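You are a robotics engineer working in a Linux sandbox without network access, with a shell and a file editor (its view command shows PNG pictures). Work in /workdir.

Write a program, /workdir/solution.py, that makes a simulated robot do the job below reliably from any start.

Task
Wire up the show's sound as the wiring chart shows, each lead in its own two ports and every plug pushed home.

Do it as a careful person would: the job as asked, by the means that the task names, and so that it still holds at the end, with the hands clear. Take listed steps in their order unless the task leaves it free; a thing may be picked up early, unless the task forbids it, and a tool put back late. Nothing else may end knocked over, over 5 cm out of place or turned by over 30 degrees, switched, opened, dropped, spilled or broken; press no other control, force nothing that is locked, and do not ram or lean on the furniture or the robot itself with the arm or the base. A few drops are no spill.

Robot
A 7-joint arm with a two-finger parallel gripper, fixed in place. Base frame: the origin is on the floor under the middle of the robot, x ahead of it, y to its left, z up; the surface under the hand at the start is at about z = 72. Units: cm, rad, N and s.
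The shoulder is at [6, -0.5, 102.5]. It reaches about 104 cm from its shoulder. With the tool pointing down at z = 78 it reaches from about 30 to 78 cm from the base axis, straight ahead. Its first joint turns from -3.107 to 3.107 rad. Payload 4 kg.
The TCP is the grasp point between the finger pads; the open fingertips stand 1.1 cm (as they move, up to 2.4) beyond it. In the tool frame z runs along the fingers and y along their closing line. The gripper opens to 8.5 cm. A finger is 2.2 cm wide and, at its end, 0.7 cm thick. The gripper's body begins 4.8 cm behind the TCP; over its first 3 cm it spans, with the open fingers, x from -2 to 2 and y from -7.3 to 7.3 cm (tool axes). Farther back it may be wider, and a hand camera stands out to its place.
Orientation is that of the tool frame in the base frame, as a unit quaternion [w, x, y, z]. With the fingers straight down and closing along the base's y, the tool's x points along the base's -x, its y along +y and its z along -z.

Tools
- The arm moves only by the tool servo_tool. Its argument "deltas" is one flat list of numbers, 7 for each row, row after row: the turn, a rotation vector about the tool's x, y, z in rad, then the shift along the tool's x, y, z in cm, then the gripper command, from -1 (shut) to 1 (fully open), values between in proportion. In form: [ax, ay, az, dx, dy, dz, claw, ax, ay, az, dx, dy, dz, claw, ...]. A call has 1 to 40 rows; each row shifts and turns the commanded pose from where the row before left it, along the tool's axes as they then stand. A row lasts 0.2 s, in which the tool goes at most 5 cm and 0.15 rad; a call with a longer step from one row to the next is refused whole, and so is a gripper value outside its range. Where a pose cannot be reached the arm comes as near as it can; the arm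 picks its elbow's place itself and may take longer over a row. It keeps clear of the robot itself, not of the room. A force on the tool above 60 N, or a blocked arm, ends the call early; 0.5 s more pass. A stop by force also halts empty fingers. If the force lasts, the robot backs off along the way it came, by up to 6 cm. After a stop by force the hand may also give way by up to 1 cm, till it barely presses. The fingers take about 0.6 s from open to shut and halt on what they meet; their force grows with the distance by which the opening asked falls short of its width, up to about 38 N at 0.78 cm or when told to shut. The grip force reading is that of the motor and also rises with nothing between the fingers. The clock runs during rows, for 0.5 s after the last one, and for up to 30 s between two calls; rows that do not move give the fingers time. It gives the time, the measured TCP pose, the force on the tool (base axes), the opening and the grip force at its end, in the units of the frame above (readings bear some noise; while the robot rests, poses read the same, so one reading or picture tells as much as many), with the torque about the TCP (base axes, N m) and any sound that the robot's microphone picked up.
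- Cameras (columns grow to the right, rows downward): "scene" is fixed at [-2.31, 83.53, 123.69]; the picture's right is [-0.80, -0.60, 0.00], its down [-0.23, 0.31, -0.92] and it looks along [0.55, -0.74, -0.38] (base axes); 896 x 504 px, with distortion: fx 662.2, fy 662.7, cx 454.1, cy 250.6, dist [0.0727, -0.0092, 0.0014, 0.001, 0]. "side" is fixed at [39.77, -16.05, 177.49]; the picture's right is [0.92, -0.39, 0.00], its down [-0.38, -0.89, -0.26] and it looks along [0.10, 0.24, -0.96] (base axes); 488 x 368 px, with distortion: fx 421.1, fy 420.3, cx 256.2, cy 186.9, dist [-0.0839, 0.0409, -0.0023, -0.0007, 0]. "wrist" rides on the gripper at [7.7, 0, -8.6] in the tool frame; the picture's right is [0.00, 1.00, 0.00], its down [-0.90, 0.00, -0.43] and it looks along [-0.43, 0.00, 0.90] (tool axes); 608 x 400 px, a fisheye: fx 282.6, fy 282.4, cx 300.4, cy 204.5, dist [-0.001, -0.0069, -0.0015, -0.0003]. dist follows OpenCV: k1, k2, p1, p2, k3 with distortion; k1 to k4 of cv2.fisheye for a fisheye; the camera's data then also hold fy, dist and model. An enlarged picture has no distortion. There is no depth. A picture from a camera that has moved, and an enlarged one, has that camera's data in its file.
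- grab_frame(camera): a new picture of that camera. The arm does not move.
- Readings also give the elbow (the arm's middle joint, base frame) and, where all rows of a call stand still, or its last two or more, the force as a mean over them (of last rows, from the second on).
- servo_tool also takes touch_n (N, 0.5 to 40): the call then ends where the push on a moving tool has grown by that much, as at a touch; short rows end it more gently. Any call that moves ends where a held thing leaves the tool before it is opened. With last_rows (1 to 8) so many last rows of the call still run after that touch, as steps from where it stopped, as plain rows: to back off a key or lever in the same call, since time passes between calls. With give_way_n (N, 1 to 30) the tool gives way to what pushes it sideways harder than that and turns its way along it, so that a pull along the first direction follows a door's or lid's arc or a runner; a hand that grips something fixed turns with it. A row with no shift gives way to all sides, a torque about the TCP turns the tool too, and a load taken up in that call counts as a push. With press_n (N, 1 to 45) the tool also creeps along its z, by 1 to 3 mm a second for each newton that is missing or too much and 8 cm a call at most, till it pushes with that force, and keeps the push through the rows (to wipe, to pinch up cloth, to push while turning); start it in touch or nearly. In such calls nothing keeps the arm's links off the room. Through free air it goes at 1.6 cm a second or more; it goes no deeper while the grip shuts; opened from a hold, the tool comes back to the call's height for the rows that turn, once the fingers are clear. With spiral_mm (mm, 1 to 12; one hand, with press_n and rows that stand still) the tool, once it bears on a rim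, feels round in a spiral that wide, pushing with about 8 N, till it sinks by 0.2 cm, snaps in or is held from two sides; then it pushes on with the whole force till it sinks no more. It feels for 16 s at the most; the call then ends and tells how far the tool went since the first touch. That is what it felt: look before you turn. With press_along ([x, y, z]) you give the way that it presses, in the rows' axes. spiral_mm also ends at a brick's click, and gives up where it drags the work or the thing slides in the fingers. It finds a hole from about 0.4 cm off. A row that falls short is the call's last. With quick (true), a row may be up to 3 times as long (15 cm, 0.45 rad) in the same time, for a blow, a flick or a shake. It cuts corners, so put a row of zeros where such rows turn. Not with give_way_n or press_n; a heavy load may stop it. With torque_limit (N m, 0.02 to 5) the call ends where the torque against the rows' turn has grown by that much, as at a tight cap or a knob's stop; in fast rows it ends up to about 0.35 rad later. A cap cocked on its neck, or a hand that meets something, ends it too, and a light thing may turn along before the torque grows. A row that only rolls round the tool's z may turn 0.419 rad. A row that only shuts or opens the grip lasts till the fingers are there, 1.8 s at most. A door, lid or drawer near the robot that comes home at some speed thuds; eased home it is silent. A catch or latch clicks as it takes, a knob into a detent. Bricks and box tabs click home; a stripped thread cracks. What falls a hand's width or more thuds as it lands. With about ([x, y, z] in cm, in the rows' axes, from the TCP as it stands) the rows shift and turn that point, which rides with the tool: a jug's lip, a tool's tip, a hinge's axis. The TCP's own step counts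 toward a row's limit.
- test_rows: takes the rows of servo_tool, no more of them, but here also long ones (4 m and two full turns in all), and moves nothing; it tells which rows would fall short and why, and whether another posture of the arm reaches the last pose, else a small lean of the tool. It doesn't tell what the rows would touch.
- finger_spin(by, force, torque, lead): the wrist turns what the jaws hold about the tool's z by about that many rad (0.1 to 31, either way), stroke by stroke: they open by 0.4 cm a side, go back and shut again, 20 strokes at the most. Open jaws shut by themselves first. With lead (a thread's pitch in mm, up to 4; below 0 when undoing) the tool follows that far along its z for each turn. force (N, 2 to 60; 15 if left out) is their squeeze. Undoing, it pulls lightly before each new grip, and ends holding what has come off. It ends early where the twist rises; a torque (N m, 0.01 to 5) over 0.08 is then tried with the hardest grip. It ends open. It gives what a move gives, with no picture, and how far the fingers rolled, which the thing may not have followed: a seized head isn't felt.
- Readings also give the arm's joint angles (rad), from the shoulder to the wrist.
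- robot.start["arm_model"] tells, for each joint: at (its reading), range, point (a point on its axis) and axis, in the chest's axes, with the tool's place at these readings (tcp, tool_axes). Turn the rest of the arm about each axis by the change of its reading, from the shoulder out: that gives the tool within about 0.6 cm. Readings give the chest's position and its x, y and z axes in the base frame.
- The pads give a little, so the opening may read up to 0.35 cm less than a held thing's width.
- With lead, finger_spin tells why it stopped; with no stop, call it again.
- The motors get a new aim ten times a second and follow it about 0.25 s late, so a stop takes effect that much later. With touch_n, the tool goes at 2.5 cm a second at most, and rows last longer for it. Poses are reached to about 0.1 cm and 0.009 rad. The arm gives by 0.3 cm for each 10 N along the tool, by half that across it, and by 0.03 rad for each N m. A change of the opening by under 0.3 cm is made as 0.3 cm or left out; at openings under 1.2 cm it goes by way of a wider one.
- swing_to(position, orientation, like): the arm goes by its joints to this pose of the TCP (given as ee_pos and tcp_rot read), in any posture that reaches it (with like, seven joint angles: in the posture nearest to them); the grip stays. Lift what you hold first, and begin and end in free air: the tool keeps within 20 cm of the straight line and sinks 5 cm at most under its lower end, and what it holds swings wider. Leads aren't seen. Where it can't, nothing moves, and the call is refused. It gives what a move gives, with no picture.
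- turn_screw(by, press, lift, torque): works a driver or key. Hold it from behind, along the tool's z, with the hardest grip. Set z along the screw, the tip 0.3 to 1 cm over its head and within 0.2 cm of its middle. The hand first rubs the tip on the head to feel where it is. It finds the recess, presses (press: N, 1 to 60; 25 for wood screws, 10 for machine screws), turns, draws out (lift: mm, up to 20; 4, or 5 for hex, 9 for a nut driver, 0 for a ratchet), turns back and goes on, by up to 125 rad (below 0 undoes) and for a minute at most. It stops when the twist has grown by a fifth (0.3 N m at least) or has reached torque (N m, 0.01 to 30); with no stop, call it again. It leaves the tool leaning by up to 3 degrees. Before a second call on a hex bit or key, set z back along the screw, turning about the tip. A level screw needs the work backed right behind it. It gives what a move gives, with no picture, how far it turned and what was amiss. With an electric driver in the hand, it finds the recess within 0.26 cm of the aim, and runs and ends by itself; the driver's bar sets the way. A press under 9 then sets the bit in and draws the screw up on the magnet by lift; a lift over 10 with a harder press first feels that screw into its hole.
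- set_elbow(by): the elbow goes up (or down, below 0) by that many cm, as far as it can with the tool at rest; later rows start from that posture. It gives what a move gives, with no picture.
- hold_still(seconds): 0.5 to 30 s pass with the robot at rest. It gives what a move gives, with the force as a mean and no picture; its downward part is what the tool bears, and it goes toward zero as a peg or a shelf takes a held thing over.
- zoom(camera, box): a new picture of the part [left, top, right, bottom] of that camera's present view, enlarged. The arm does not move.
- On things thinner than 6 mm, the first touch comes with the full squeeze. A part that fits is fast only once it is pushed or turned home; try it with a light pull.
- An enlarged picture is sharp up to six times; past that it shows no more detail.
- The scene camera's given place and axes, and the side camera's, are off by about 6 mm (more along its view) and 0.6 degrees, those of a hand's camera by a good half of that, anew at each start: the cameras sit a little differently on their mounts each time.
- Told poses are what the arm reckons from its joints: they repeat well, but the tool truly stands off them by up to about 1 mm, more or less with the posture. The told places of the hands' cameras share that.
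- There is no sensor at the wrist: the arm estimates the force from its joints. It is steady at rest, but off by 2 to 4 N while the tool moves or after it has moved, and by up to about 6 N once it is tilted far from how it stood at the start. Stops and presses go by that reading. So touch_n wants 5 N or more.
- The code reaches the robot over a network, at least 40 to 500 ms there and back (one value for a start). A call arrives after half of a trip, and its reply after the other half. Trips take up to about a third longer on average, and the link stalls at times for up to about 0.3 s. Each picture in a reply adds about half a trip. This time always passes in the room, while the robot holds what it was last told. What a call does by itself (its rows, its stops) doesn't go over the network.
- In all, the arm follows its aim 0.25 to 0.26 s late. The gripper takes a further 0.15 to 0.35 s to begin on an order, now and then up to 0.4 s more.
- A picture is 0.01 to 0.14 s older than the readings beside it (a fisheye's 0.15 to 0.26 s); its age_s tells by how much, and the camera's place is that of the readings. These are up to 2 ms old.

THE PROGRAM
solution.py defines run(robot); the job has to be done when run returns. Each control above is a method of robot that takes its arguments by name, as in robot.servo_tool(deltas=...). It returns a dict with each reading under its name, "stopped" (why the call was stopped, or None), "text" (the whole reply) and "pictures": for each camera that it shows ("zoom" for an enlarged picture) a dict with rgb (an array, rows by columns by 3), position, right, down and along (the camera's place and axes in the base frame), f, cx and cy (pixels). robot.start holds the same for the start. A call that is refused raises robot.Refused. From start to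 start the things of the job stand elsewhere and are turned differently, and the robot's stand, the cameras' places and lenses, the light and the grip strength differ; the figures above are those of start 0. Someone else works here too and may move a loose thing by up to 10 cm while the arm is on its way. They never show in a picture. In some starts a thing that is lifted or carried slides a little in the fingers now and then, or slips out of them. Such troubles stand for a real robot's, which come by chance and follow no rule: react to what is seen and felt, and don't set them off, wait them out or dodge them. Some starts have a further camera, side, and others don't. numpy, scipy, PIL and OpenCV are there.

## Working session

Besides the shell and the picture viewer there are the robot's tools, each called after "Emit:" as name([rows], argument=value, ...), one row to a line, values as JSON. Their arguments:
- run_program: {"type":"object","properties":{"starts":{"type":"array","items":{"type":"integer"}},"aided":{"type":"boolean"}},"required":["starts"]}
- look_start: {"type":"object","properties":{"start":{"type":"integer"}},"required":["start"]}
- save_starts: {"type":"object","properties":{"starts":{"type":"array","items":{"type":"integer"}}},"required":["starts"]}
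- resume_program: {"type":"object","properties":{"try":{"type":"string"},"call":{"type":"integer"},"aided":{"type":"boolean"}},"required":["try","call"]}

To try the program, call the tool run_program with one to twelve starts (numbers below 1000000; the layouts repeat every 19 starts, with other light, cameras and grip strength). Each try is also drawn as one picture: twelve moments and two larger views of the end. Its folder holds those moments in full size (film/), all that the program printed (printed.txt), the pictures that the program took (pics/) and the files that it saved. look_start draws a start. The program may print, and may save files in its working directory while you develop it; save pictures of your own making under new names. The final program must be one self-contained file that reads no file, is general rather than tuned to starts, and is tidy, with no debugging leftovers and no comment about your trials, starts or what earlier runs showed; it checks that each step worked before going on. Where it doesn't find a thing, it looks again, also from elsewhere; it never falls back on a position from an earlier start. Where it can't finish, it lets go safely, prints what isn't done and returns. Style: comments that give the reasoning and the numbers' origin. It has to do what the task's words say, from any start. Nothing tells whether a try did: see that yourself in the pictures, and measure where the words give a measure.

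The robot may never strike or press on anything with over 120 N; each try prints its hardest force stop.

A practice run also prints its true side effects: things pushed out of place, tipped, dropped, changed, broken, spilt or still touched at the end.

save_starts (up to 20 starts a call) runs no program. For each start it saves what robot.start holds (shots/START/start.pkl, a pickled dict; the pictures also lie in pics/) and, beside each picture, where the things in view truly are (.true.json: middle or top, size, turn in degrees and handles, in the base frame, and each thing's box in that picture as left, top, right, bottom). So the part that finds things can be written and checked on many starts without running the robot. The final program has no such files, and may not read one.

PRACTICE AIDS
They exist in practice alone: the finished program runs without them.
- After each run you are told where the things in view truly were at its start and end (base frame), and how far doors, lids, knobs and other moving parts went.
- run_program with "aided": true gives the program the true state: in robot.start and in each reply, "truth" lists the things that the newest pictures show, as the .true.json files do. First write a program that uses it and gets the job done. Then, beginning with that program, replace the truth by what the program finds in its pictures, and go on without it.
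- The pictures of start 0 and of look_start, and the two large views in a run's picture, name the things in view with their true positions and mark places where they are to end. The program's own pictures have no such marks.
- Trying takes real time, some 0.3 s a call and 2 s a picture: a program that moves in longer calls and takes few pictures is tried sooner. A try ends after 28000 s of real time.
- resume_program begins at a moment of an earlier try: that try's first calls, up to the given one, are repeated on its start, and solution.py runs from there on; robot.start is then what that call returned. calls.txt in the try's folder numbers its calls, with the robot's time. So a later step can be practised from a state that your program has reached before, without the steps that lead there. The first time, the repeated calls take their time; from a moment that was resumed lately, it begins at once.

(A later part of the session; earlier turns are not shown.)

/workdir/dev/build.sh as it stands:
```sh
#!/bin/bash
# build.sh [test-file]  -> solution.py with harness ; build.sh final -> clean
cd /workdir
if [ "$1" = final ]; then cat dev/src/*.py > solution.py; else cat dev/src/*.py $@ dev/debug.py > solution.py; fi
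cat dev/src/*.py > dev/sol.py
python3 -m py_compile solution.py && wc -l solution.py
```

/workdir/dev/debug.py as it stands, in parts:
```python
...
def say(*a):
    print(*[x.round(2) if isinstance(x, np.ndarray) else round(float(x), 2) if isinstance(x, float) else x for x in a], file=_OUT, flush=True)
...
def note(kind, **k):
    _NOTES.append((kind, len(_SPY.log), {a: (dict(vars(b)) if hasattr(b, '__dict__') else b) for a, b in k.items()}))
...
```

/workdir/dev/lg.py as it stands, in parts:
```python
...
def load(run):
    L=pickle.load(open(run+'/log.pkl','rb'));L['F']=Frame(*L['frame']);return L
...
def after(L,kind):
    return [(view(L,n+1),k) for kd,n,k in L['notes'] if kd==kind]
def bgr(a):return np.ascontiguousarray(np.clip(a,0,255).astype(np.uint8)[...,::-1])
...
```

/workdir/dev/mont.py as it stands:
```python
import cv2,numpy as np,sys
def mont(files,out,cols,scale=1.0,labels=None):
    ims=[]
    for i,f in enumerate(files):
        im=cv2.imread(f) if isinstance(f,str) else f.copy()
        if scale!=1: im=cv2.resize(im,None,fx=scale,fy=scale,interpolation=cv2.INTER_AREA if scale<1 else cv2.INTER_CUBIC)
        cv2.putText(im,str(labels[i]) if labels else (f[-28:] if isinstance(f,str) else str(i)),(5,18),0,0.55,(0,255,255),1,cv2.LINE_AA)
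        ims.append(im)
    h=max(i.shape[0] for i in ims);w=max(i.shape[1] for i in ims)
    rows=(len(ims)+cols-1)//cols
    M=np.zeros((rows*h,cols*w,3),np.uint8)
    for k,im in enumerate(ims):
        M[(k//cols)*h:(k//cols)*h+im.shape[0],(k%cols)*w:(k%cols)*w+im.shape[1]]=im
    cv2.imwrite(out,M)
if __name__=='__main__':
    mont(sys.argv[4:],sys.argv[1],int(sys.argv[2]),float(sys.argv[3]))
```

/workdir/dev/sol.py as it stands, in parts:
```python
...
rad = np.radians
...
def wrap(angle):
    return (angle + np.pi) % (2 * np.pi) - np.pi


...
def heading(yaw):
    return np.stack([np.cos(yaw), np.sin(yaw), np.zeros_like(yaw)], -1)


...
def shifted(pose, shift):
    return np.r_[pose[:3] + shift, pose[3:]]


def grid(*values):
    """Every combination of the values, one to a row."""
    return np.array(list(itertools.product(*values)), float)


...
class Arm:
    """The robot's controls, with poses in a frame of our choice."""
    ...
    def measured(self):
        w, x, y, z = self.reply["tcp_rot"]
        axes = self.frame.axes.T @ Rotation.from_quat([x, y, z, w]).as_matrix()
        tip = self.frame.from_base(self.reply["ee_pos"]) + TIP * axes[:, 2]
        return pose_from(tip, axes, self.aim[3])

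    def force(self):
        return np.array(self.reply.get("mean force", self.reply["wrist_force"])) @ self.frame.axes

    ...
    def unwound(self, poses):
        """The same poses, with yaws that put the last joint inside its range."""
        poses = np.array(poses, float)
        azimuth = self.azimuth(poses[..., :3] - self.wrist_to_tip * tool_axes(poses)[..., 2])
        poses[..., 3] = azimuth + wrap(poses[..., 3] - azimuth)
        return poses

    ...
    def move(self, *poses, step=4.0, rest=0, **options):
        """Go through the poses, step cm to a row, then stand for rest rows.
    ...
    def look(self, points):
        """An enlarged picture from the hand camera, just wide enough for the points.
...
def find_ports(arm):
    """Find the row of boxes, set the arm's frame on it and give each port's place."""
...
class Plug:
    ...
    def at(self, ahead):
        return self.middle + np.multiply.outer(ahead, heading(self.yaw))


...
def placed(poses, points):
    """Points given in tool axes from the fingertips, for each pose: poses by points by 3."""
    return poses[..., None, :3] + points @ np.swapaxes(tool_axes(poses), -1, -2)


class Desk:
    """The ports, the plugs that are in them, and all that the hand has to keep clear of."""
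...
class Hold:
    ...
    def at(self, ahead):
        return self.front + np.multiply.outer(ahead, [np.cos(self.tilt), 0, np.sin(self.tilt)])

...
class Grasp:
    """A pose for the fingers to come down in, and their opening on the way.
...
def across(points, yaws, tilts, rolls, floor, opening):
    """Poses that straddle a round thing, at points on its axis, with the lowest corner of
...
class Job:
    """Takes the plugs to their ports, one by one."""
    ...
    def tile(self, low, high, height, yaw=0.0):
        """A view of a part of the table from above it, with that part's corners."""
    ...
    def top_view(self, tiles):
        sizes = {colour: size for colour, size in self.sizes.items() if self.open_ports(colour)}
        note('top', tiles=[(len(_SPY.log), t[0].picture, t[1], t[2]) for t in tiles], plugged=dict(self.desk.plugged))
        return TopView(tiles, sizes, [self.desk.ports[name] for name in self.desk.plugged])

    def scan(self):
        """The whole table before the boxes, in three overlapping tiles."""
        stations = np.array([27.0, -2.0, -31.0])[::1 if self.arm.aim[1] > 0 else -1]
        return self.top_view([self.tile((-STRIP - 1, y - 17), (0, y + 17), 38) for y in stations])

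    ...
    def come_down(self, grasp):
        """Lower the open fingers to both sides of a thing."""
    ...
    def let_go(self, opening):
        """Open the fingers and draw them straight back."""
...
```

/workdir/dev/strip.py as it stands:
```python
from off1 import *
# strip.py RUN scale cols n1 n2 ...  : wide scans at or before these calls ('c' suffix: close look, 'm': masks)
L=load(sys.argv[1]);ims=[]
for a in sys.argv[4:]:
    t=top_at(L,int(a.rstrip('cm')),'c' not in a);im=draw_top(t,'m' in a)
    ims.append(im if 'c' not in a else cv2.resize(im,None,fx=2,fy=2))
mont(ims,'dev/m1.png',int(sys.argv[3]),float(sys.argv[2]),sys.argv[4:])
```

View /workdir/dev/m1.png

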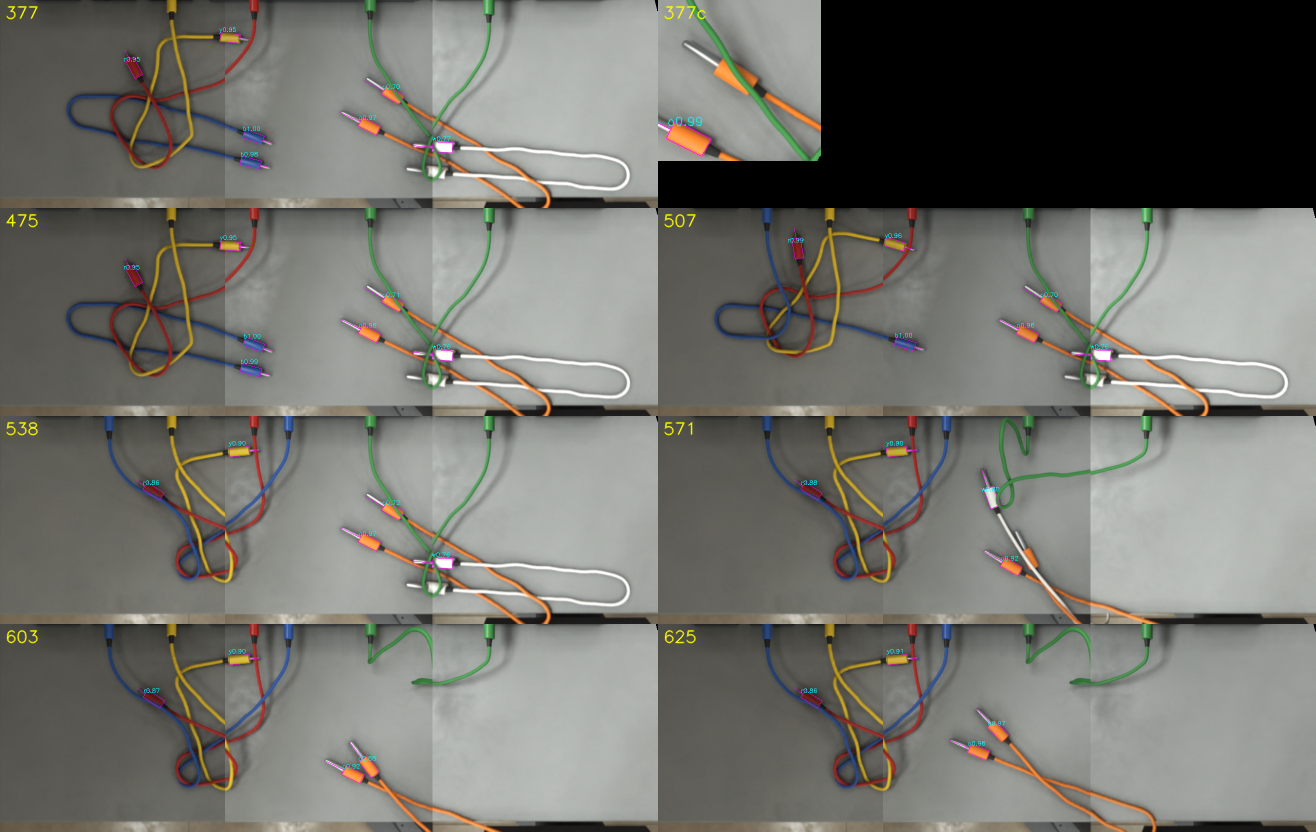

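```bash
cd /workdir; cat > dev/t4.py <<'E'

import os
WIRING = {"red": ("HOST OUT", "MIXER IN 2"), "blue": ("GUEST OUT", "MIXER IN 3"), "yellow": ("STOVE OUT", "MIXER IN 1"),
          "white": ("MIXER A", "RECORDER A"), "green": ("MIXER B", "RECORDER B"), "orange": ("MIXER MON", "SPEAKER IN")}
def run(robot):
    n = int(os.getcwd().split('start')[-1].split('/')[0]) // 19
    variant, lean = n % 3, rad((22, 28)[n // 3 % 2])
    arm = Arm(robot)
    ports = find_ports(arm); note('ports', ports=ports)
    job = Job(arm, Desk(ports), WIRING)
    top = job.scan()
    for colour, k, out in (('blue', 1, 1), ('white', 1, 1), ('red', 0, -1), ('orange', 0, -1), ('blue', 0, -1), ('orange', 1, 1)):
        try:
            plug = sorted([p for p in top.plugs if p.colour == colour], key=lambda p: p.middle[0])[k]
            def near(m):
                t = job.top_view([job.tile(m[:2] - 6.5, m[:2] + 6.5, 27, 0)])
                return min([p for p in t.plugs if p.colour == colour], key=lambda p: np.linalg.norm(p.middle - m))
            plug = near(plug.middle); r = plug.size[0]
            opening = 2 * r + (0.25 if variant == 0 else 0.4)
            yaw = plug.yaw
            pose = across(plug.at(np.array([0.0])), np.array([yaw]), np.zeros(1), np.array([out * lean * np.sign(np.sin(yaw))]), -0.05, opening)[0][0]
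            g = Grasp('rake', plug, arm.unwound(pose), opening, 0, 0)
            job.come_down(g); z0 = arm.measured()[2]
            side = heading(yaw + np.pi / 2); side = side * np.sign(side[0]) * out
            low = shifted(g.pose, (0, 0, (0, -0.12, -0.45)[variant]))
            if variant:
                arm.move(low, rest=1); arm.opening = 0; arm.move(low, rest=5)
            o1, z1, f1 = arm.reply['opening'], arm.measured()[2], arm.force()[2]
            up = (0, 0, 1.2 * (variant == 1))
            arm.move(shifted(low, up), shifted(low, 3.2 * side + up), shifted(low, 3.2 * side), step=0.8, rest=3)
            o2, z2 = arm.reply['opening'], arm.measured()[2]
            note('held'); arm.look(placed(arm.measured(), grid((-3, 3), (-3, 3), [0])))
            job.let_go(2 * r + 0.8)
            p2 = near(plug.middle + 1.5 * side)
            say('RES', variant, round(np.degrees(lean)), colour, 'z', np.array([g.pose[2], z0, z1, z2]), 'F', f1, 'o', o1, o2, 'moved', (p2.middle - plug.middle) @ side, 'turn', np.degrees(wrap(p2.yaw - plug.yaw)))
        except (Trouble, IndexError, ValueError) as e:
            say('RES', variant, colour, 'TROUBLE', repr(e))
            if arm.aim[2] < 8: job.let_go(2.2)
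E
dev/build.sh dev/t4.py
```

```text
1344 solution.py
```

Emit:
run_program(starts=[9,28,47,66,85,104])

```text
start 9: the program ran to its end; ended at 209 s after 127 calls; force stops 0; side effects: none; picture: runs/015_start9/film.png
truly, at the start (base frame, cm): red lead middle [53.9, 41.6, 72.3]; red plug middle [48.5, 27.4, 72.6], turned 114.0 degrees; red plug middle [52.2, 26.5, 72.6], turned 145.0 degrees; blue lead middle [45.8, 46.2, 72.3]; blue plug middle [39.8, 32.4, 72.6], turned 155.0 degrees; blue plug middle [43.4, 31.3, 72.6], turned 117.0 degrees; yellow lead middle [60.8, 41.2, 72.3]; yellow plug middle [56.8, 27.4, 72.6], turned -20.0 degrees; yellow plug middle [60.2, 25.9, 72.6], turned 145.0 degrees; white lead middle [38.1, 0.8, 72.3]; white plug middle [38.5, 16.7, 72.7], turned 1.0 degrees; white plug middle [42.2, 16.2, 72.7], turned -2.0 degrees; green lead middle [59.4, 0.2, 72.5]; green plug middle [57.8, 16.2, 72.7], turned -176.0 degrees; green plug middle [62.4, 15.7, 72.7], turned 177.0 degrees; orange lead middle [56.7, -3.0, 72.4]
truly, at the end (base frame, cm): red lead middle [50.4, 42.2, 72.6]; red plug middle [46.6, 27.9, 72.6], turned 166.0 degrees; red plug middle [50.6, 27.1, 72.6], turned -178.0 degrees; blue lead middle [46.0, 46.2, 72.3]; blue plug middle [39.3, 32.6, 72.6], turned 26.0 degrees; blue plug middle [43.3, 31.4, 72.6], turned 9.0 degrees; yellow lead middle [60.8, 41.2, 72.3]; yellow plug middle [56.8, 27.4, 72.6], turned -20.0 degrees; yellow plug middle [60.2, 25.9, 72.6], turned 145.0 degrees; white lead middle [38.4, 0.7, 72.3]; white plug middle [38.5, 16.7, 72.7], turned 1.0 degrees; white plug middle [44.9, 15.5, 72.7], turned -20.0 degrees; green lead middle [59.4, 0.2, 72.5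]; green plug middle [57.8, 16.2, 72.7], turned -176.0 degrees; green plug middle [62.4, 15.7, 72.7], turned 177.0 degrees; orange lead middle [56.2, -3.3, 72.4]

start 28: the program ran to its end; ended at 234 s after 145 calls; force stops 0; side effects: none; picture: runs/015_start28/film.png
truly, at the start (base frame, cm): red lead middle [53.9, 41.6, 72.3]; red plug middle [48.5, 27.4, 72.6], turned 114.0 degrees; red plug middle [52.2, 26.5, 72.6], turned 145.0 degrees; blue lead middle [45.8, 46.2, 72.3]; blue plug middle [39.8, 32.4, 72.6], turned 155.0 degrees; blue plug middle [43.4, 31.3, 72.6], turned 117.0 degrees; yellow lead middle [60.8, 41.2, 72.3]; yellow plug middle [56.8, 27.4, 72.6], turned -20.0 degrees; yellow plug middle [60.2, 25.9, 72.6], turned 145.0 degrees; white lead middle [38.1, 0.8, 72.3]; white plug middle [38.5, 16.7, 72.7], turned 1.0 degrees; white plug middle [42.2, 16.2, 72.7], turned -2.0 degrees; green lead middle [59.4, 0.2, 72.5]; green plug middle [57.8, 16.2, 72.7], turned -176.0 degrees; green plug middle [62.4, 15.7, 72.7], turned 177.0 degrees; orange lead middle [56.7, -3.0, 72.4]
truly, at the end (base frame, cm): red lead middle [53.4, 41.8, 72.3]; red plug middle [46.3, 28.2, 72.6], turned 1.0 degrees; red plug middle [52.2, 26.5, 72.6], turned 141.0 degrees; blue lead middle [46.0, 46.2, 72.3]; blue plug middle [36.7, 33.3, 72.6], turned 145.0 degrees; blue plug middle [45.7, 30.7, 72.6], turned -8.0 degrees; yellow lead middle [60.8, 41.2, 72.3]; yellow plug middle [56.8, 27.4, 72.6], turned -20.0 degrees; yellow plug middle [60.2, 25.9, 72.6], turned 145.0 degrees; white lead middle [38.9, 0.6, 72.3]; white plug middle [38.5, 16.7, 72.7], turned 100.0 degrees; white plug middle [45.4, 15.5, 72.7], turned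 70.0 degrees; green lead middle [59.5, 0.2, 72.5]; green plug middle [57.9, 16.2, 72.7], turned -175.0 degrees; green plug middle [62.4, 15.7, 72.7], turned 177.0 degrees; orange lead middle [56.3, -3.0, 72.4]

start 47: the program ran to its end; ended at 221 s after 144 calls; force stops 0; side effects: none; picture: runs/015_start47/film.png
truly, at the start (base frame, cm): red lead middle [53.9, 41.6, 72.3]; red plug middle [48.5, 27.4, 72.6], turned 114.0 degrees; red plug middle [52.2, 26.5, 72.6], turned 145.0 degrees; blue lead middle [45.8, 46.2, 72.3]; blue plug middle [39.8, 32.4, 72.6], turned 155.0 degrees; blue plug middle [43.4, 31.3, 72.6], turned 117.0 degrees; yellow lead middle [60.8, 41.2, 72.3]; yellow plug middle [56.8, 27.4, 72.6], turned -20.0 degrees; yellow plug middle [60.2, 25.9, 72.6], turned 145.0 degrees; white lead middle [38.1, 0.8, 72.3]; white plug middle [38.5, 16.7, 72.7], turned 1.0 degrees; white plug middle [42.2, 16.2, 72.7], turned -2.0 degrees; green lead middle [59.4, 0.2, 72.5]; green plug middle [57.8, 16.2, 72.7], turned -176.0 degrees; green plug middle [62.4, 15.7, 72.7], turned 177.0 degrees; orange lead middle [56.7, -3.0, 72.4]
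truly, at the end (base frame, cm): red lead middle [53.4, 41.8, 72.3]; red plug middle [45.8, 28.3, 72.6], turned -8.0 degrees; red plug middle [52.2, 26.5, 72.6], turned 148.0 degrees; blue lead middle [45.7, 46.3, 72.3]; blue plug middle [36.9, 33.3, 72.6], turned 145.0 degrees; blue plug middle [43.8, 31.3, 72.6], turned -5.0 degrees; yellow lead middle [60.8, 41.2, 72.3]; yellow plug middle [56.8, 27.4, 72.6], turned -20.0 degrees; yellow plug middle [60.2, 25.9, 72.6], turned 145.0 degrees; white lead middle [38.6, 0.8, 72.3]; white plug middle [38.5, 16.7, 72.7], turned 143.0 degrees; white plug middle [44.8, 15.8, 72.7], turned -16.0 degrees; green lead middle [59.4, 0.2, 72.5]; green plug middle [57.8, 16.2, 72.7], turned -176.0 degrees; green plug middle [62.4, 15.7, 72.7], turned 177.0 degrees; orange lead middle [56.4, -3.0, 72.4]

start 66: the program ran to its end; ended at 203 s after 134 calls; force stops 0; side effects: none; picture: runs/015_start66/film.png
truly, at the start (base frame, cm): red lead middle [53.9, 41.6, 72.3]; red plug middle [48.5, 27.4, 72.6], turned 114.0 degrees; red plug middle [52.2, 26.5, 72.6], turned 145.0 degrees; blue lead middle [45.8, 46.2, 72.3]; blue plug middle [39.8, 32.4, 72.6], turned 155.0 degrees; blue plug middle [43.4, 31.3, 72.6], turned 117.0 degrees; yellow lead middle [60.8, 41.2, 72.3]; yellow plug middle [56.8, 27.4, 72.6], turned -20.0 degrees; yellow plug middle [60.2, 25.9, 72.6], turned 145.0 degrees; white lead middle [38.1, 0.8, 72.3]; white plug middle [38.5, 16.7, 72.7], turned 1.0 degrees; white plug middle [42.2, 16.2, 72.7], turned -2.0 degrees; green lead middle [59.4, 0.2, 72.5]; green plug middle [57.8, 16.2, 72.7], turned -176.0 degrees; green plug middle [62.4, 15.7, 72.7], turned 177.0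 degrees; orange lead middle [56.7, -3.0, 72.4]
truly, at the end (base frame, cm): red lead middle [53.9, 41.5, 72.3]; red plug middle [48.8, 27.2, 72.6], turned 61.0 degrees; red plug middle [52.2, 26.5, 72.6], turned 26.0 degrees; blue lead middle [45.9, 46.2, 72.3]; blue plug middle [39.7, 32.4, 72.6], turned 153.0 degrees; blue plug middle [43.5, 31.3, 72.6], turned 77.0 degrees; yellow lead middle [60.8, 41.2, 72.3]; yellow plug middle [56.8, 27.4, 72.6], turned -20.0 degrees; yellow plug middle [60.2, 25.9, 72.6], turned 145.0 degrees; white lead middle [38.3, 0.8, 72.3]; white plug middle [38.5, 16.7, 72.7], turned 13.0 degrees; white plug middle [43.0, 16.0, 72.7], turned 106.0 degrees; green lead middle [59.4, 0.2, 72.5]; green plug middle [57.8, 16.2, 72.7], turned -177.0 degrees; green plug middle [62.4, 15.7, 72.7], turned 176.0 degrees; orange lead middle [56.6, -3.0, 72.4]

start 85: the program ran to its end; ended at 273 s after 147 calls; force stops 0; side effects: none; picture: runs/015_start85/film.png
truly, at the start (base frame, cm): red lead middle [53.9, 41.6, 72.3]; red plug middle [48.5, 27.4, 72.6], turned 114.0 degrees; red plug middle [52.2, 26.5, 72.6], turned 145.0 degrees; blue lead middle [45.8, 46.2, 72.3]; blue plug middle [39.8, 32.4, 72.6], turned 155.0 degrees; blue plug middle [43.4, 31.3, 72.6], turned 117.0 degrees; yellow lead middle [60.8, 41.2, 72.3]; yellow plug middle [56.8, 27.4, 72.6], turned -20.0 degrees; yellow plug middle [60.2, 25.9, 72.6], turned 145.0 degrees; white lead middle [38.1, 0.8, 72.3]; white plug middle [38.5, 16.7, 72.7], turned 1.0 degrees; white plug middle [42.2, 16.2, 72.7], turned -2.0 degrees; green lead middle [59.4, 0.2, 72.5]; green plug middle [57.8, 16.2, 72.7], turned -176.0 degrees; green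 plug middle [62.4, 15.7, 72.7], turned 177.0 degrees; orange lead middle [56.7, -3.0, 72.4]
truly, at the end (base frame, cm): red lead middle [53.1, 41.8, 72.3]; red plug middle [45.4, 28.2, 72.6], turned 2.0 degrees; red plug middle [52.2, 26.5, 72.6], turned 153.0 degrees; blue lead middle [44.9, 46.5, 72.3]; blue plug middle [36.7, 33.3, 72.6], turned 136.0 degrees; blue plug middle [43.2, 31.4, 72.6], turned 67.0 degrees; yellow lead middle [60.8, 41.2, 72.3]; yellow plug middle [56.8, 27.4, 72.6], turned -20.0 degrees; yellow plug middle [60.2, 25.9, 72.6], turned 145.0 degrees; white lead middle [38.9, 0.5, 72.3]; white plug middle [38.5, 16.7, 72.7], turned 28.0 degrees; white plug middle [45.4, 15.3, 72.7], turned -9.0 degrees; green lead middle [59.4, 0.2, 72.5]; green plug middle [57.8, 16.2, 72.7], turned -176.0 degrees; green plug middle [62.4, 15.7, 72.7], turned 177.0 degrees; orange lead middle [56.2, -3.0, 72.4]

start 104: the program ran to its end; ended at 263 s after 154 calls; force stops 0; side effects: none; picture: runs/015_start104/film.png
truly, at the start (base frame, cm): red lead middle [53.9, 41.6, 72.3]; red plug middle [48.5, 27.4, 72.6], turned 114.0 degrees; red plug middle [52.2, 26.6, 72.6], turned 145.0 degrees; blue lead middle [45.8, 46.2, 72.3]; blue plug middle [39.8, 32.4, 72.6], turned 155.0 degrees; blue plug middle [43.4, 31.3, 72.6], turned 117.0 degrees; yellow lead middle [60.8, 41.2, 72.3]; yellow plug middle [56.8, 27.4, 72.6], turned -20.0 degrees; yellow plug middle [60.2, 25.9, 72.6], turned 145.0 degrees; white lead middle [38.1, 0.8, 72.3]; white plug middle [38.5, 16.7, 72.7], turned 1.0 degrees; white plug middle [42.2, 16.2, 72.7], turned -2.0 degrees; green lead middle [59.4, 0.2, 72.5]; green plug middle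 [57.8, 16.2, 72.7], turned -176.0 degrees; green plug middle [62.4, 15.7, 72.7], turned 177.0 degrees; orange lead middle [56.7, -3.0, 72.4]
truly, at the end (base frame, cm): red lead middle [53.7, 41.6, 72.3]; red plug middle [48.1, 27.5, 72.6], turned 49.0 degrees; red plug middle [52.2, 26.6, 72.6], turned 154.0 degrees; blue lead middle [45.8, 46.3, 72.3]; blue plug middle [39.4, 32.6, 72.6], turned 155.0 degrees; blue plug middle [43.2, 31.5, 72.6], turned -7.0 degrees; yellow lead middle [60.8, 41.2, 72.3]; yellow plug middle [56.8, 27.4, 72.6], turned -20.0 degrees; yellow plug middle [60.2, 25.9, 72.6], turned 145.0 degrees; white lead middle [38.5, 0.7, 72.3]; white plug middle [38.5, 16.7, 72.7], turned 136.0 degrees; white plug middle [44.6, 15.7, 72.7], turned -17.0 degrees; green lead middle [59.4, 0.2, 72.5]; green plug middle [57.8, 16.2, 72.7], turned -176.0 degrees; green plug middle [62.4, 15.7, 72.7], turned 177.0 degrees; orange lead middle [56.3, -3.0, 72.4]
```

```bash
cd /workdir; cat runs/015_start{9,28,47,66,85,104}/debug.txt | grep RES; python3 - <<'E'
import sys;sys.path.insert(0,'dev')
from lg import *
ims=[]
for s in (9,28,47,66,85,104):
    L=load('runs/015_start%d'%s);v=[bgr(v.rgb) for v,k in after(L,'held')];ims+=(v+[v[0]*0]*6)[:6]
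mont(ims,'dev/m1.png',12,0.19)
E
```

```text
RES 0 22 blue z [0.5  0.54 0.54 0.58] F 1.29 o 1.44 1.44 moved -0.13 turn -1.27
RES 0 22 white z [0.54 0.49 0.49 0.59] F 1.01 o 1.63 1.67 moved 2.9 turn -7.93
RES 0 22 red z [0.5  0.46 0.46 0.66] F 0.95 o 1.48 1.48 moved 2.01 turn 1.59
RES 0 22 orange z [0.54 0.49 0.49 0.46] F 3.13 o 1.67 1.67 moved 2.97 turn 2.18
RES 0 22 blue z [0.5  0.51 0.51 0.53] F 0.68 o 1.44 1.48 moved 0.57 turn 0.76
RES 0 22 orange z [0.54 0.53 0.53 0.98] F 1.63 o 1.67 1.67 moved 1.27 turn -6.03
RES 1 22 blue z [0.53 0.51 0.42 0.42] F 3.34 o 1.21 1.17 moved 3.17 turn 2.04
RES 1 22 white z [0.57 0.56 0.5  0.45] F 1.8 o 1.43 1.43 moved 3.12 turn -1.31
RES 1 22 red z [0.53 0.52 0.49 1.48] F 2.72 o 1.17 1.17 moved 2.38 turn -4.2
RES 1 22 orange z [0.57 0.56 0.55 0.77] F 1.62 o 1.41 1.41 moved 3.28 turn 4.32
RES 1 22 blue z [0.53 0.5  0.49 0.48] F 2.39 o 1.17 1.17 moved 3.19 turn -2.89
RES 1 22 orange z [0.57 0.5  0.46 0.44] F 2.59 o 1.41 1.41 moved 3.1 turn -4.7
RES 2 22 blue z [0.53 0.59 0.43 0.45] F 6.18 o 1.17 1.17 moved 3.05 turn 2.96
RES 2 22 white z [0.57 0.6  0.43 0.43] F 7.83 o 1.44 1.44 moved 2.85 turn -2.23
RES 2 22 red z [0.53 0.57 0.52 0.53] F 10.39 o 1.17 1.17 moved 2.87 turn -4.92
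RES 2 22 orange z [0.57 0.54 0.48 0.47] F 10.91 o 1.44 1.44 moved 2.68 turn 1.58
RES 2 22 blue z [0.53 0.57 0.48 0.49] F 8.57 o 1.2 1.2 moved 2.95 turn -3.76
RES 2 22 orange z [0.57 0.62 0.46 0.46] F 4.95 o 1.41 1.41 moved 3.02 turn -5.45
RES 0 28 blue z [0.64 0.62 0.62 0.65] F 2.66 o 1.48 1.48 moved 0.08 turn -0.87
RES 0 28 white z [0.69 0.67 0.67 0.68] F 2.2 o 1.67 1.67 moved 0.81 turn -1.15
RES 0 28 red z [0.64 0.68 0.68 0.7 ] F 3.16 o 1.48 1.48 moved 0.12 turn 3.39
RES 0 28 orange z [0.69 0.68 0.68 0.71] F 0.67 o 1.67 1.67 moved 0.14 turn 0.17
RES 0 28 blue z [0.64 0.76 0.76 0.74] F 3.26 o 1.48 1.48 moved 0.1 turn -0.47
RES 0 28 orange z [0.69 0.75 0.75 0.85] F 3.26 o 1.67 1.52 moved 0.28 turn -1.78
RES 1 28 blue z [0.68 0.65 0.67 1.71] F 2.59 o 1.05 0.0 moved -0.23 turn -1.79
RES 1 28 white z [0.72 0.74 0.63 0.64] F -0.21 o 1.39 1.39 moved 3.22 turn -1.53
RES 1 28 red z [0.68 0.59 0.61 0.64] F 3.3 o 1.09 1.09 moved 3.26 turn -6.6
RES 1 28 orange z [0.72 0.75 0.79 0.88] F 3.06 o 1.29 1.29 moved 3.39 turn 5.36
RES 1 28 blue z [0.68 0.64 0.63 0.62] F 4.34 o 1.09 1.09 moved 3.24 turn -2.28
RES 1 28 orange z [0.72 0.73 0.71 0.89] F 2.01 o 1.36 1.36 moved 2.47 turn -3.97
RES 2 28 blue z [0.68 0.7  0.66 0.27] F 9.25 o 1.13 0.0 moved -0.24 turn -3.9
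RES 2 28 white z [0.72 0.76 0.68 0.73] F 9.88 o 1.39 1.39 moved 3.05 turn -3.12
RES 2 28 red z [0.68 0.67 0.65 0.22] F 9.22 o 1.13 0.0 moved 0.49 turn 1.64
RES 2 28 orange z [0.72 0.88 0.74 0.76] F 8.58 o 1.36 1.36 moved 2.84 turn 1.62
RES 2 28 blue z [0.68 0.75 0.67 0.41] F 9.02 o 1.13 0.0 moved 0.39 turn -2.21
RES 2 28 orange z [0.72 0.77 0.68 0.68] F 7.9 o 1.39 1.39 moved 2.14 turn -4.09
```

View /workdir/dev/m1.png

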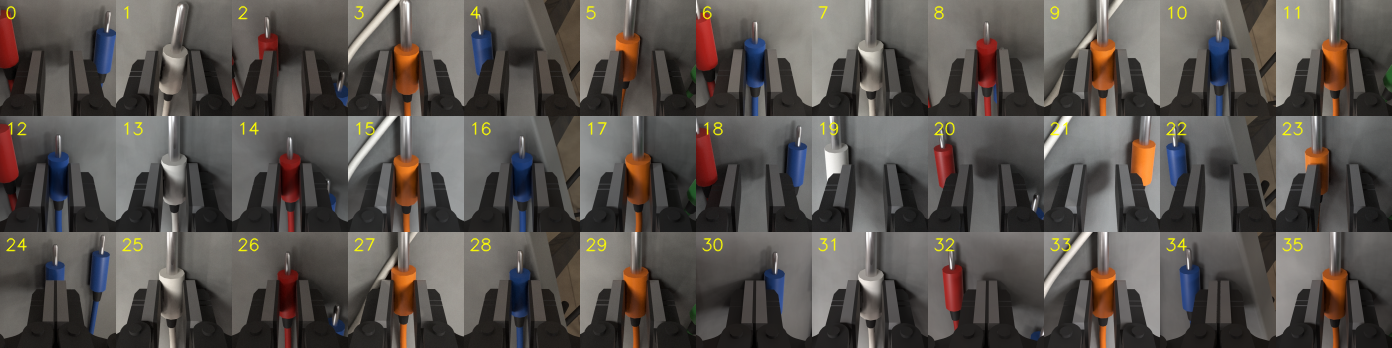

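```bash
cd /workdir; python3 dev/strip.py runs/014_start2 0.45 2 52 81 136 165 220 249 282 313 343 375 405 440
```

```text
(no output)
```

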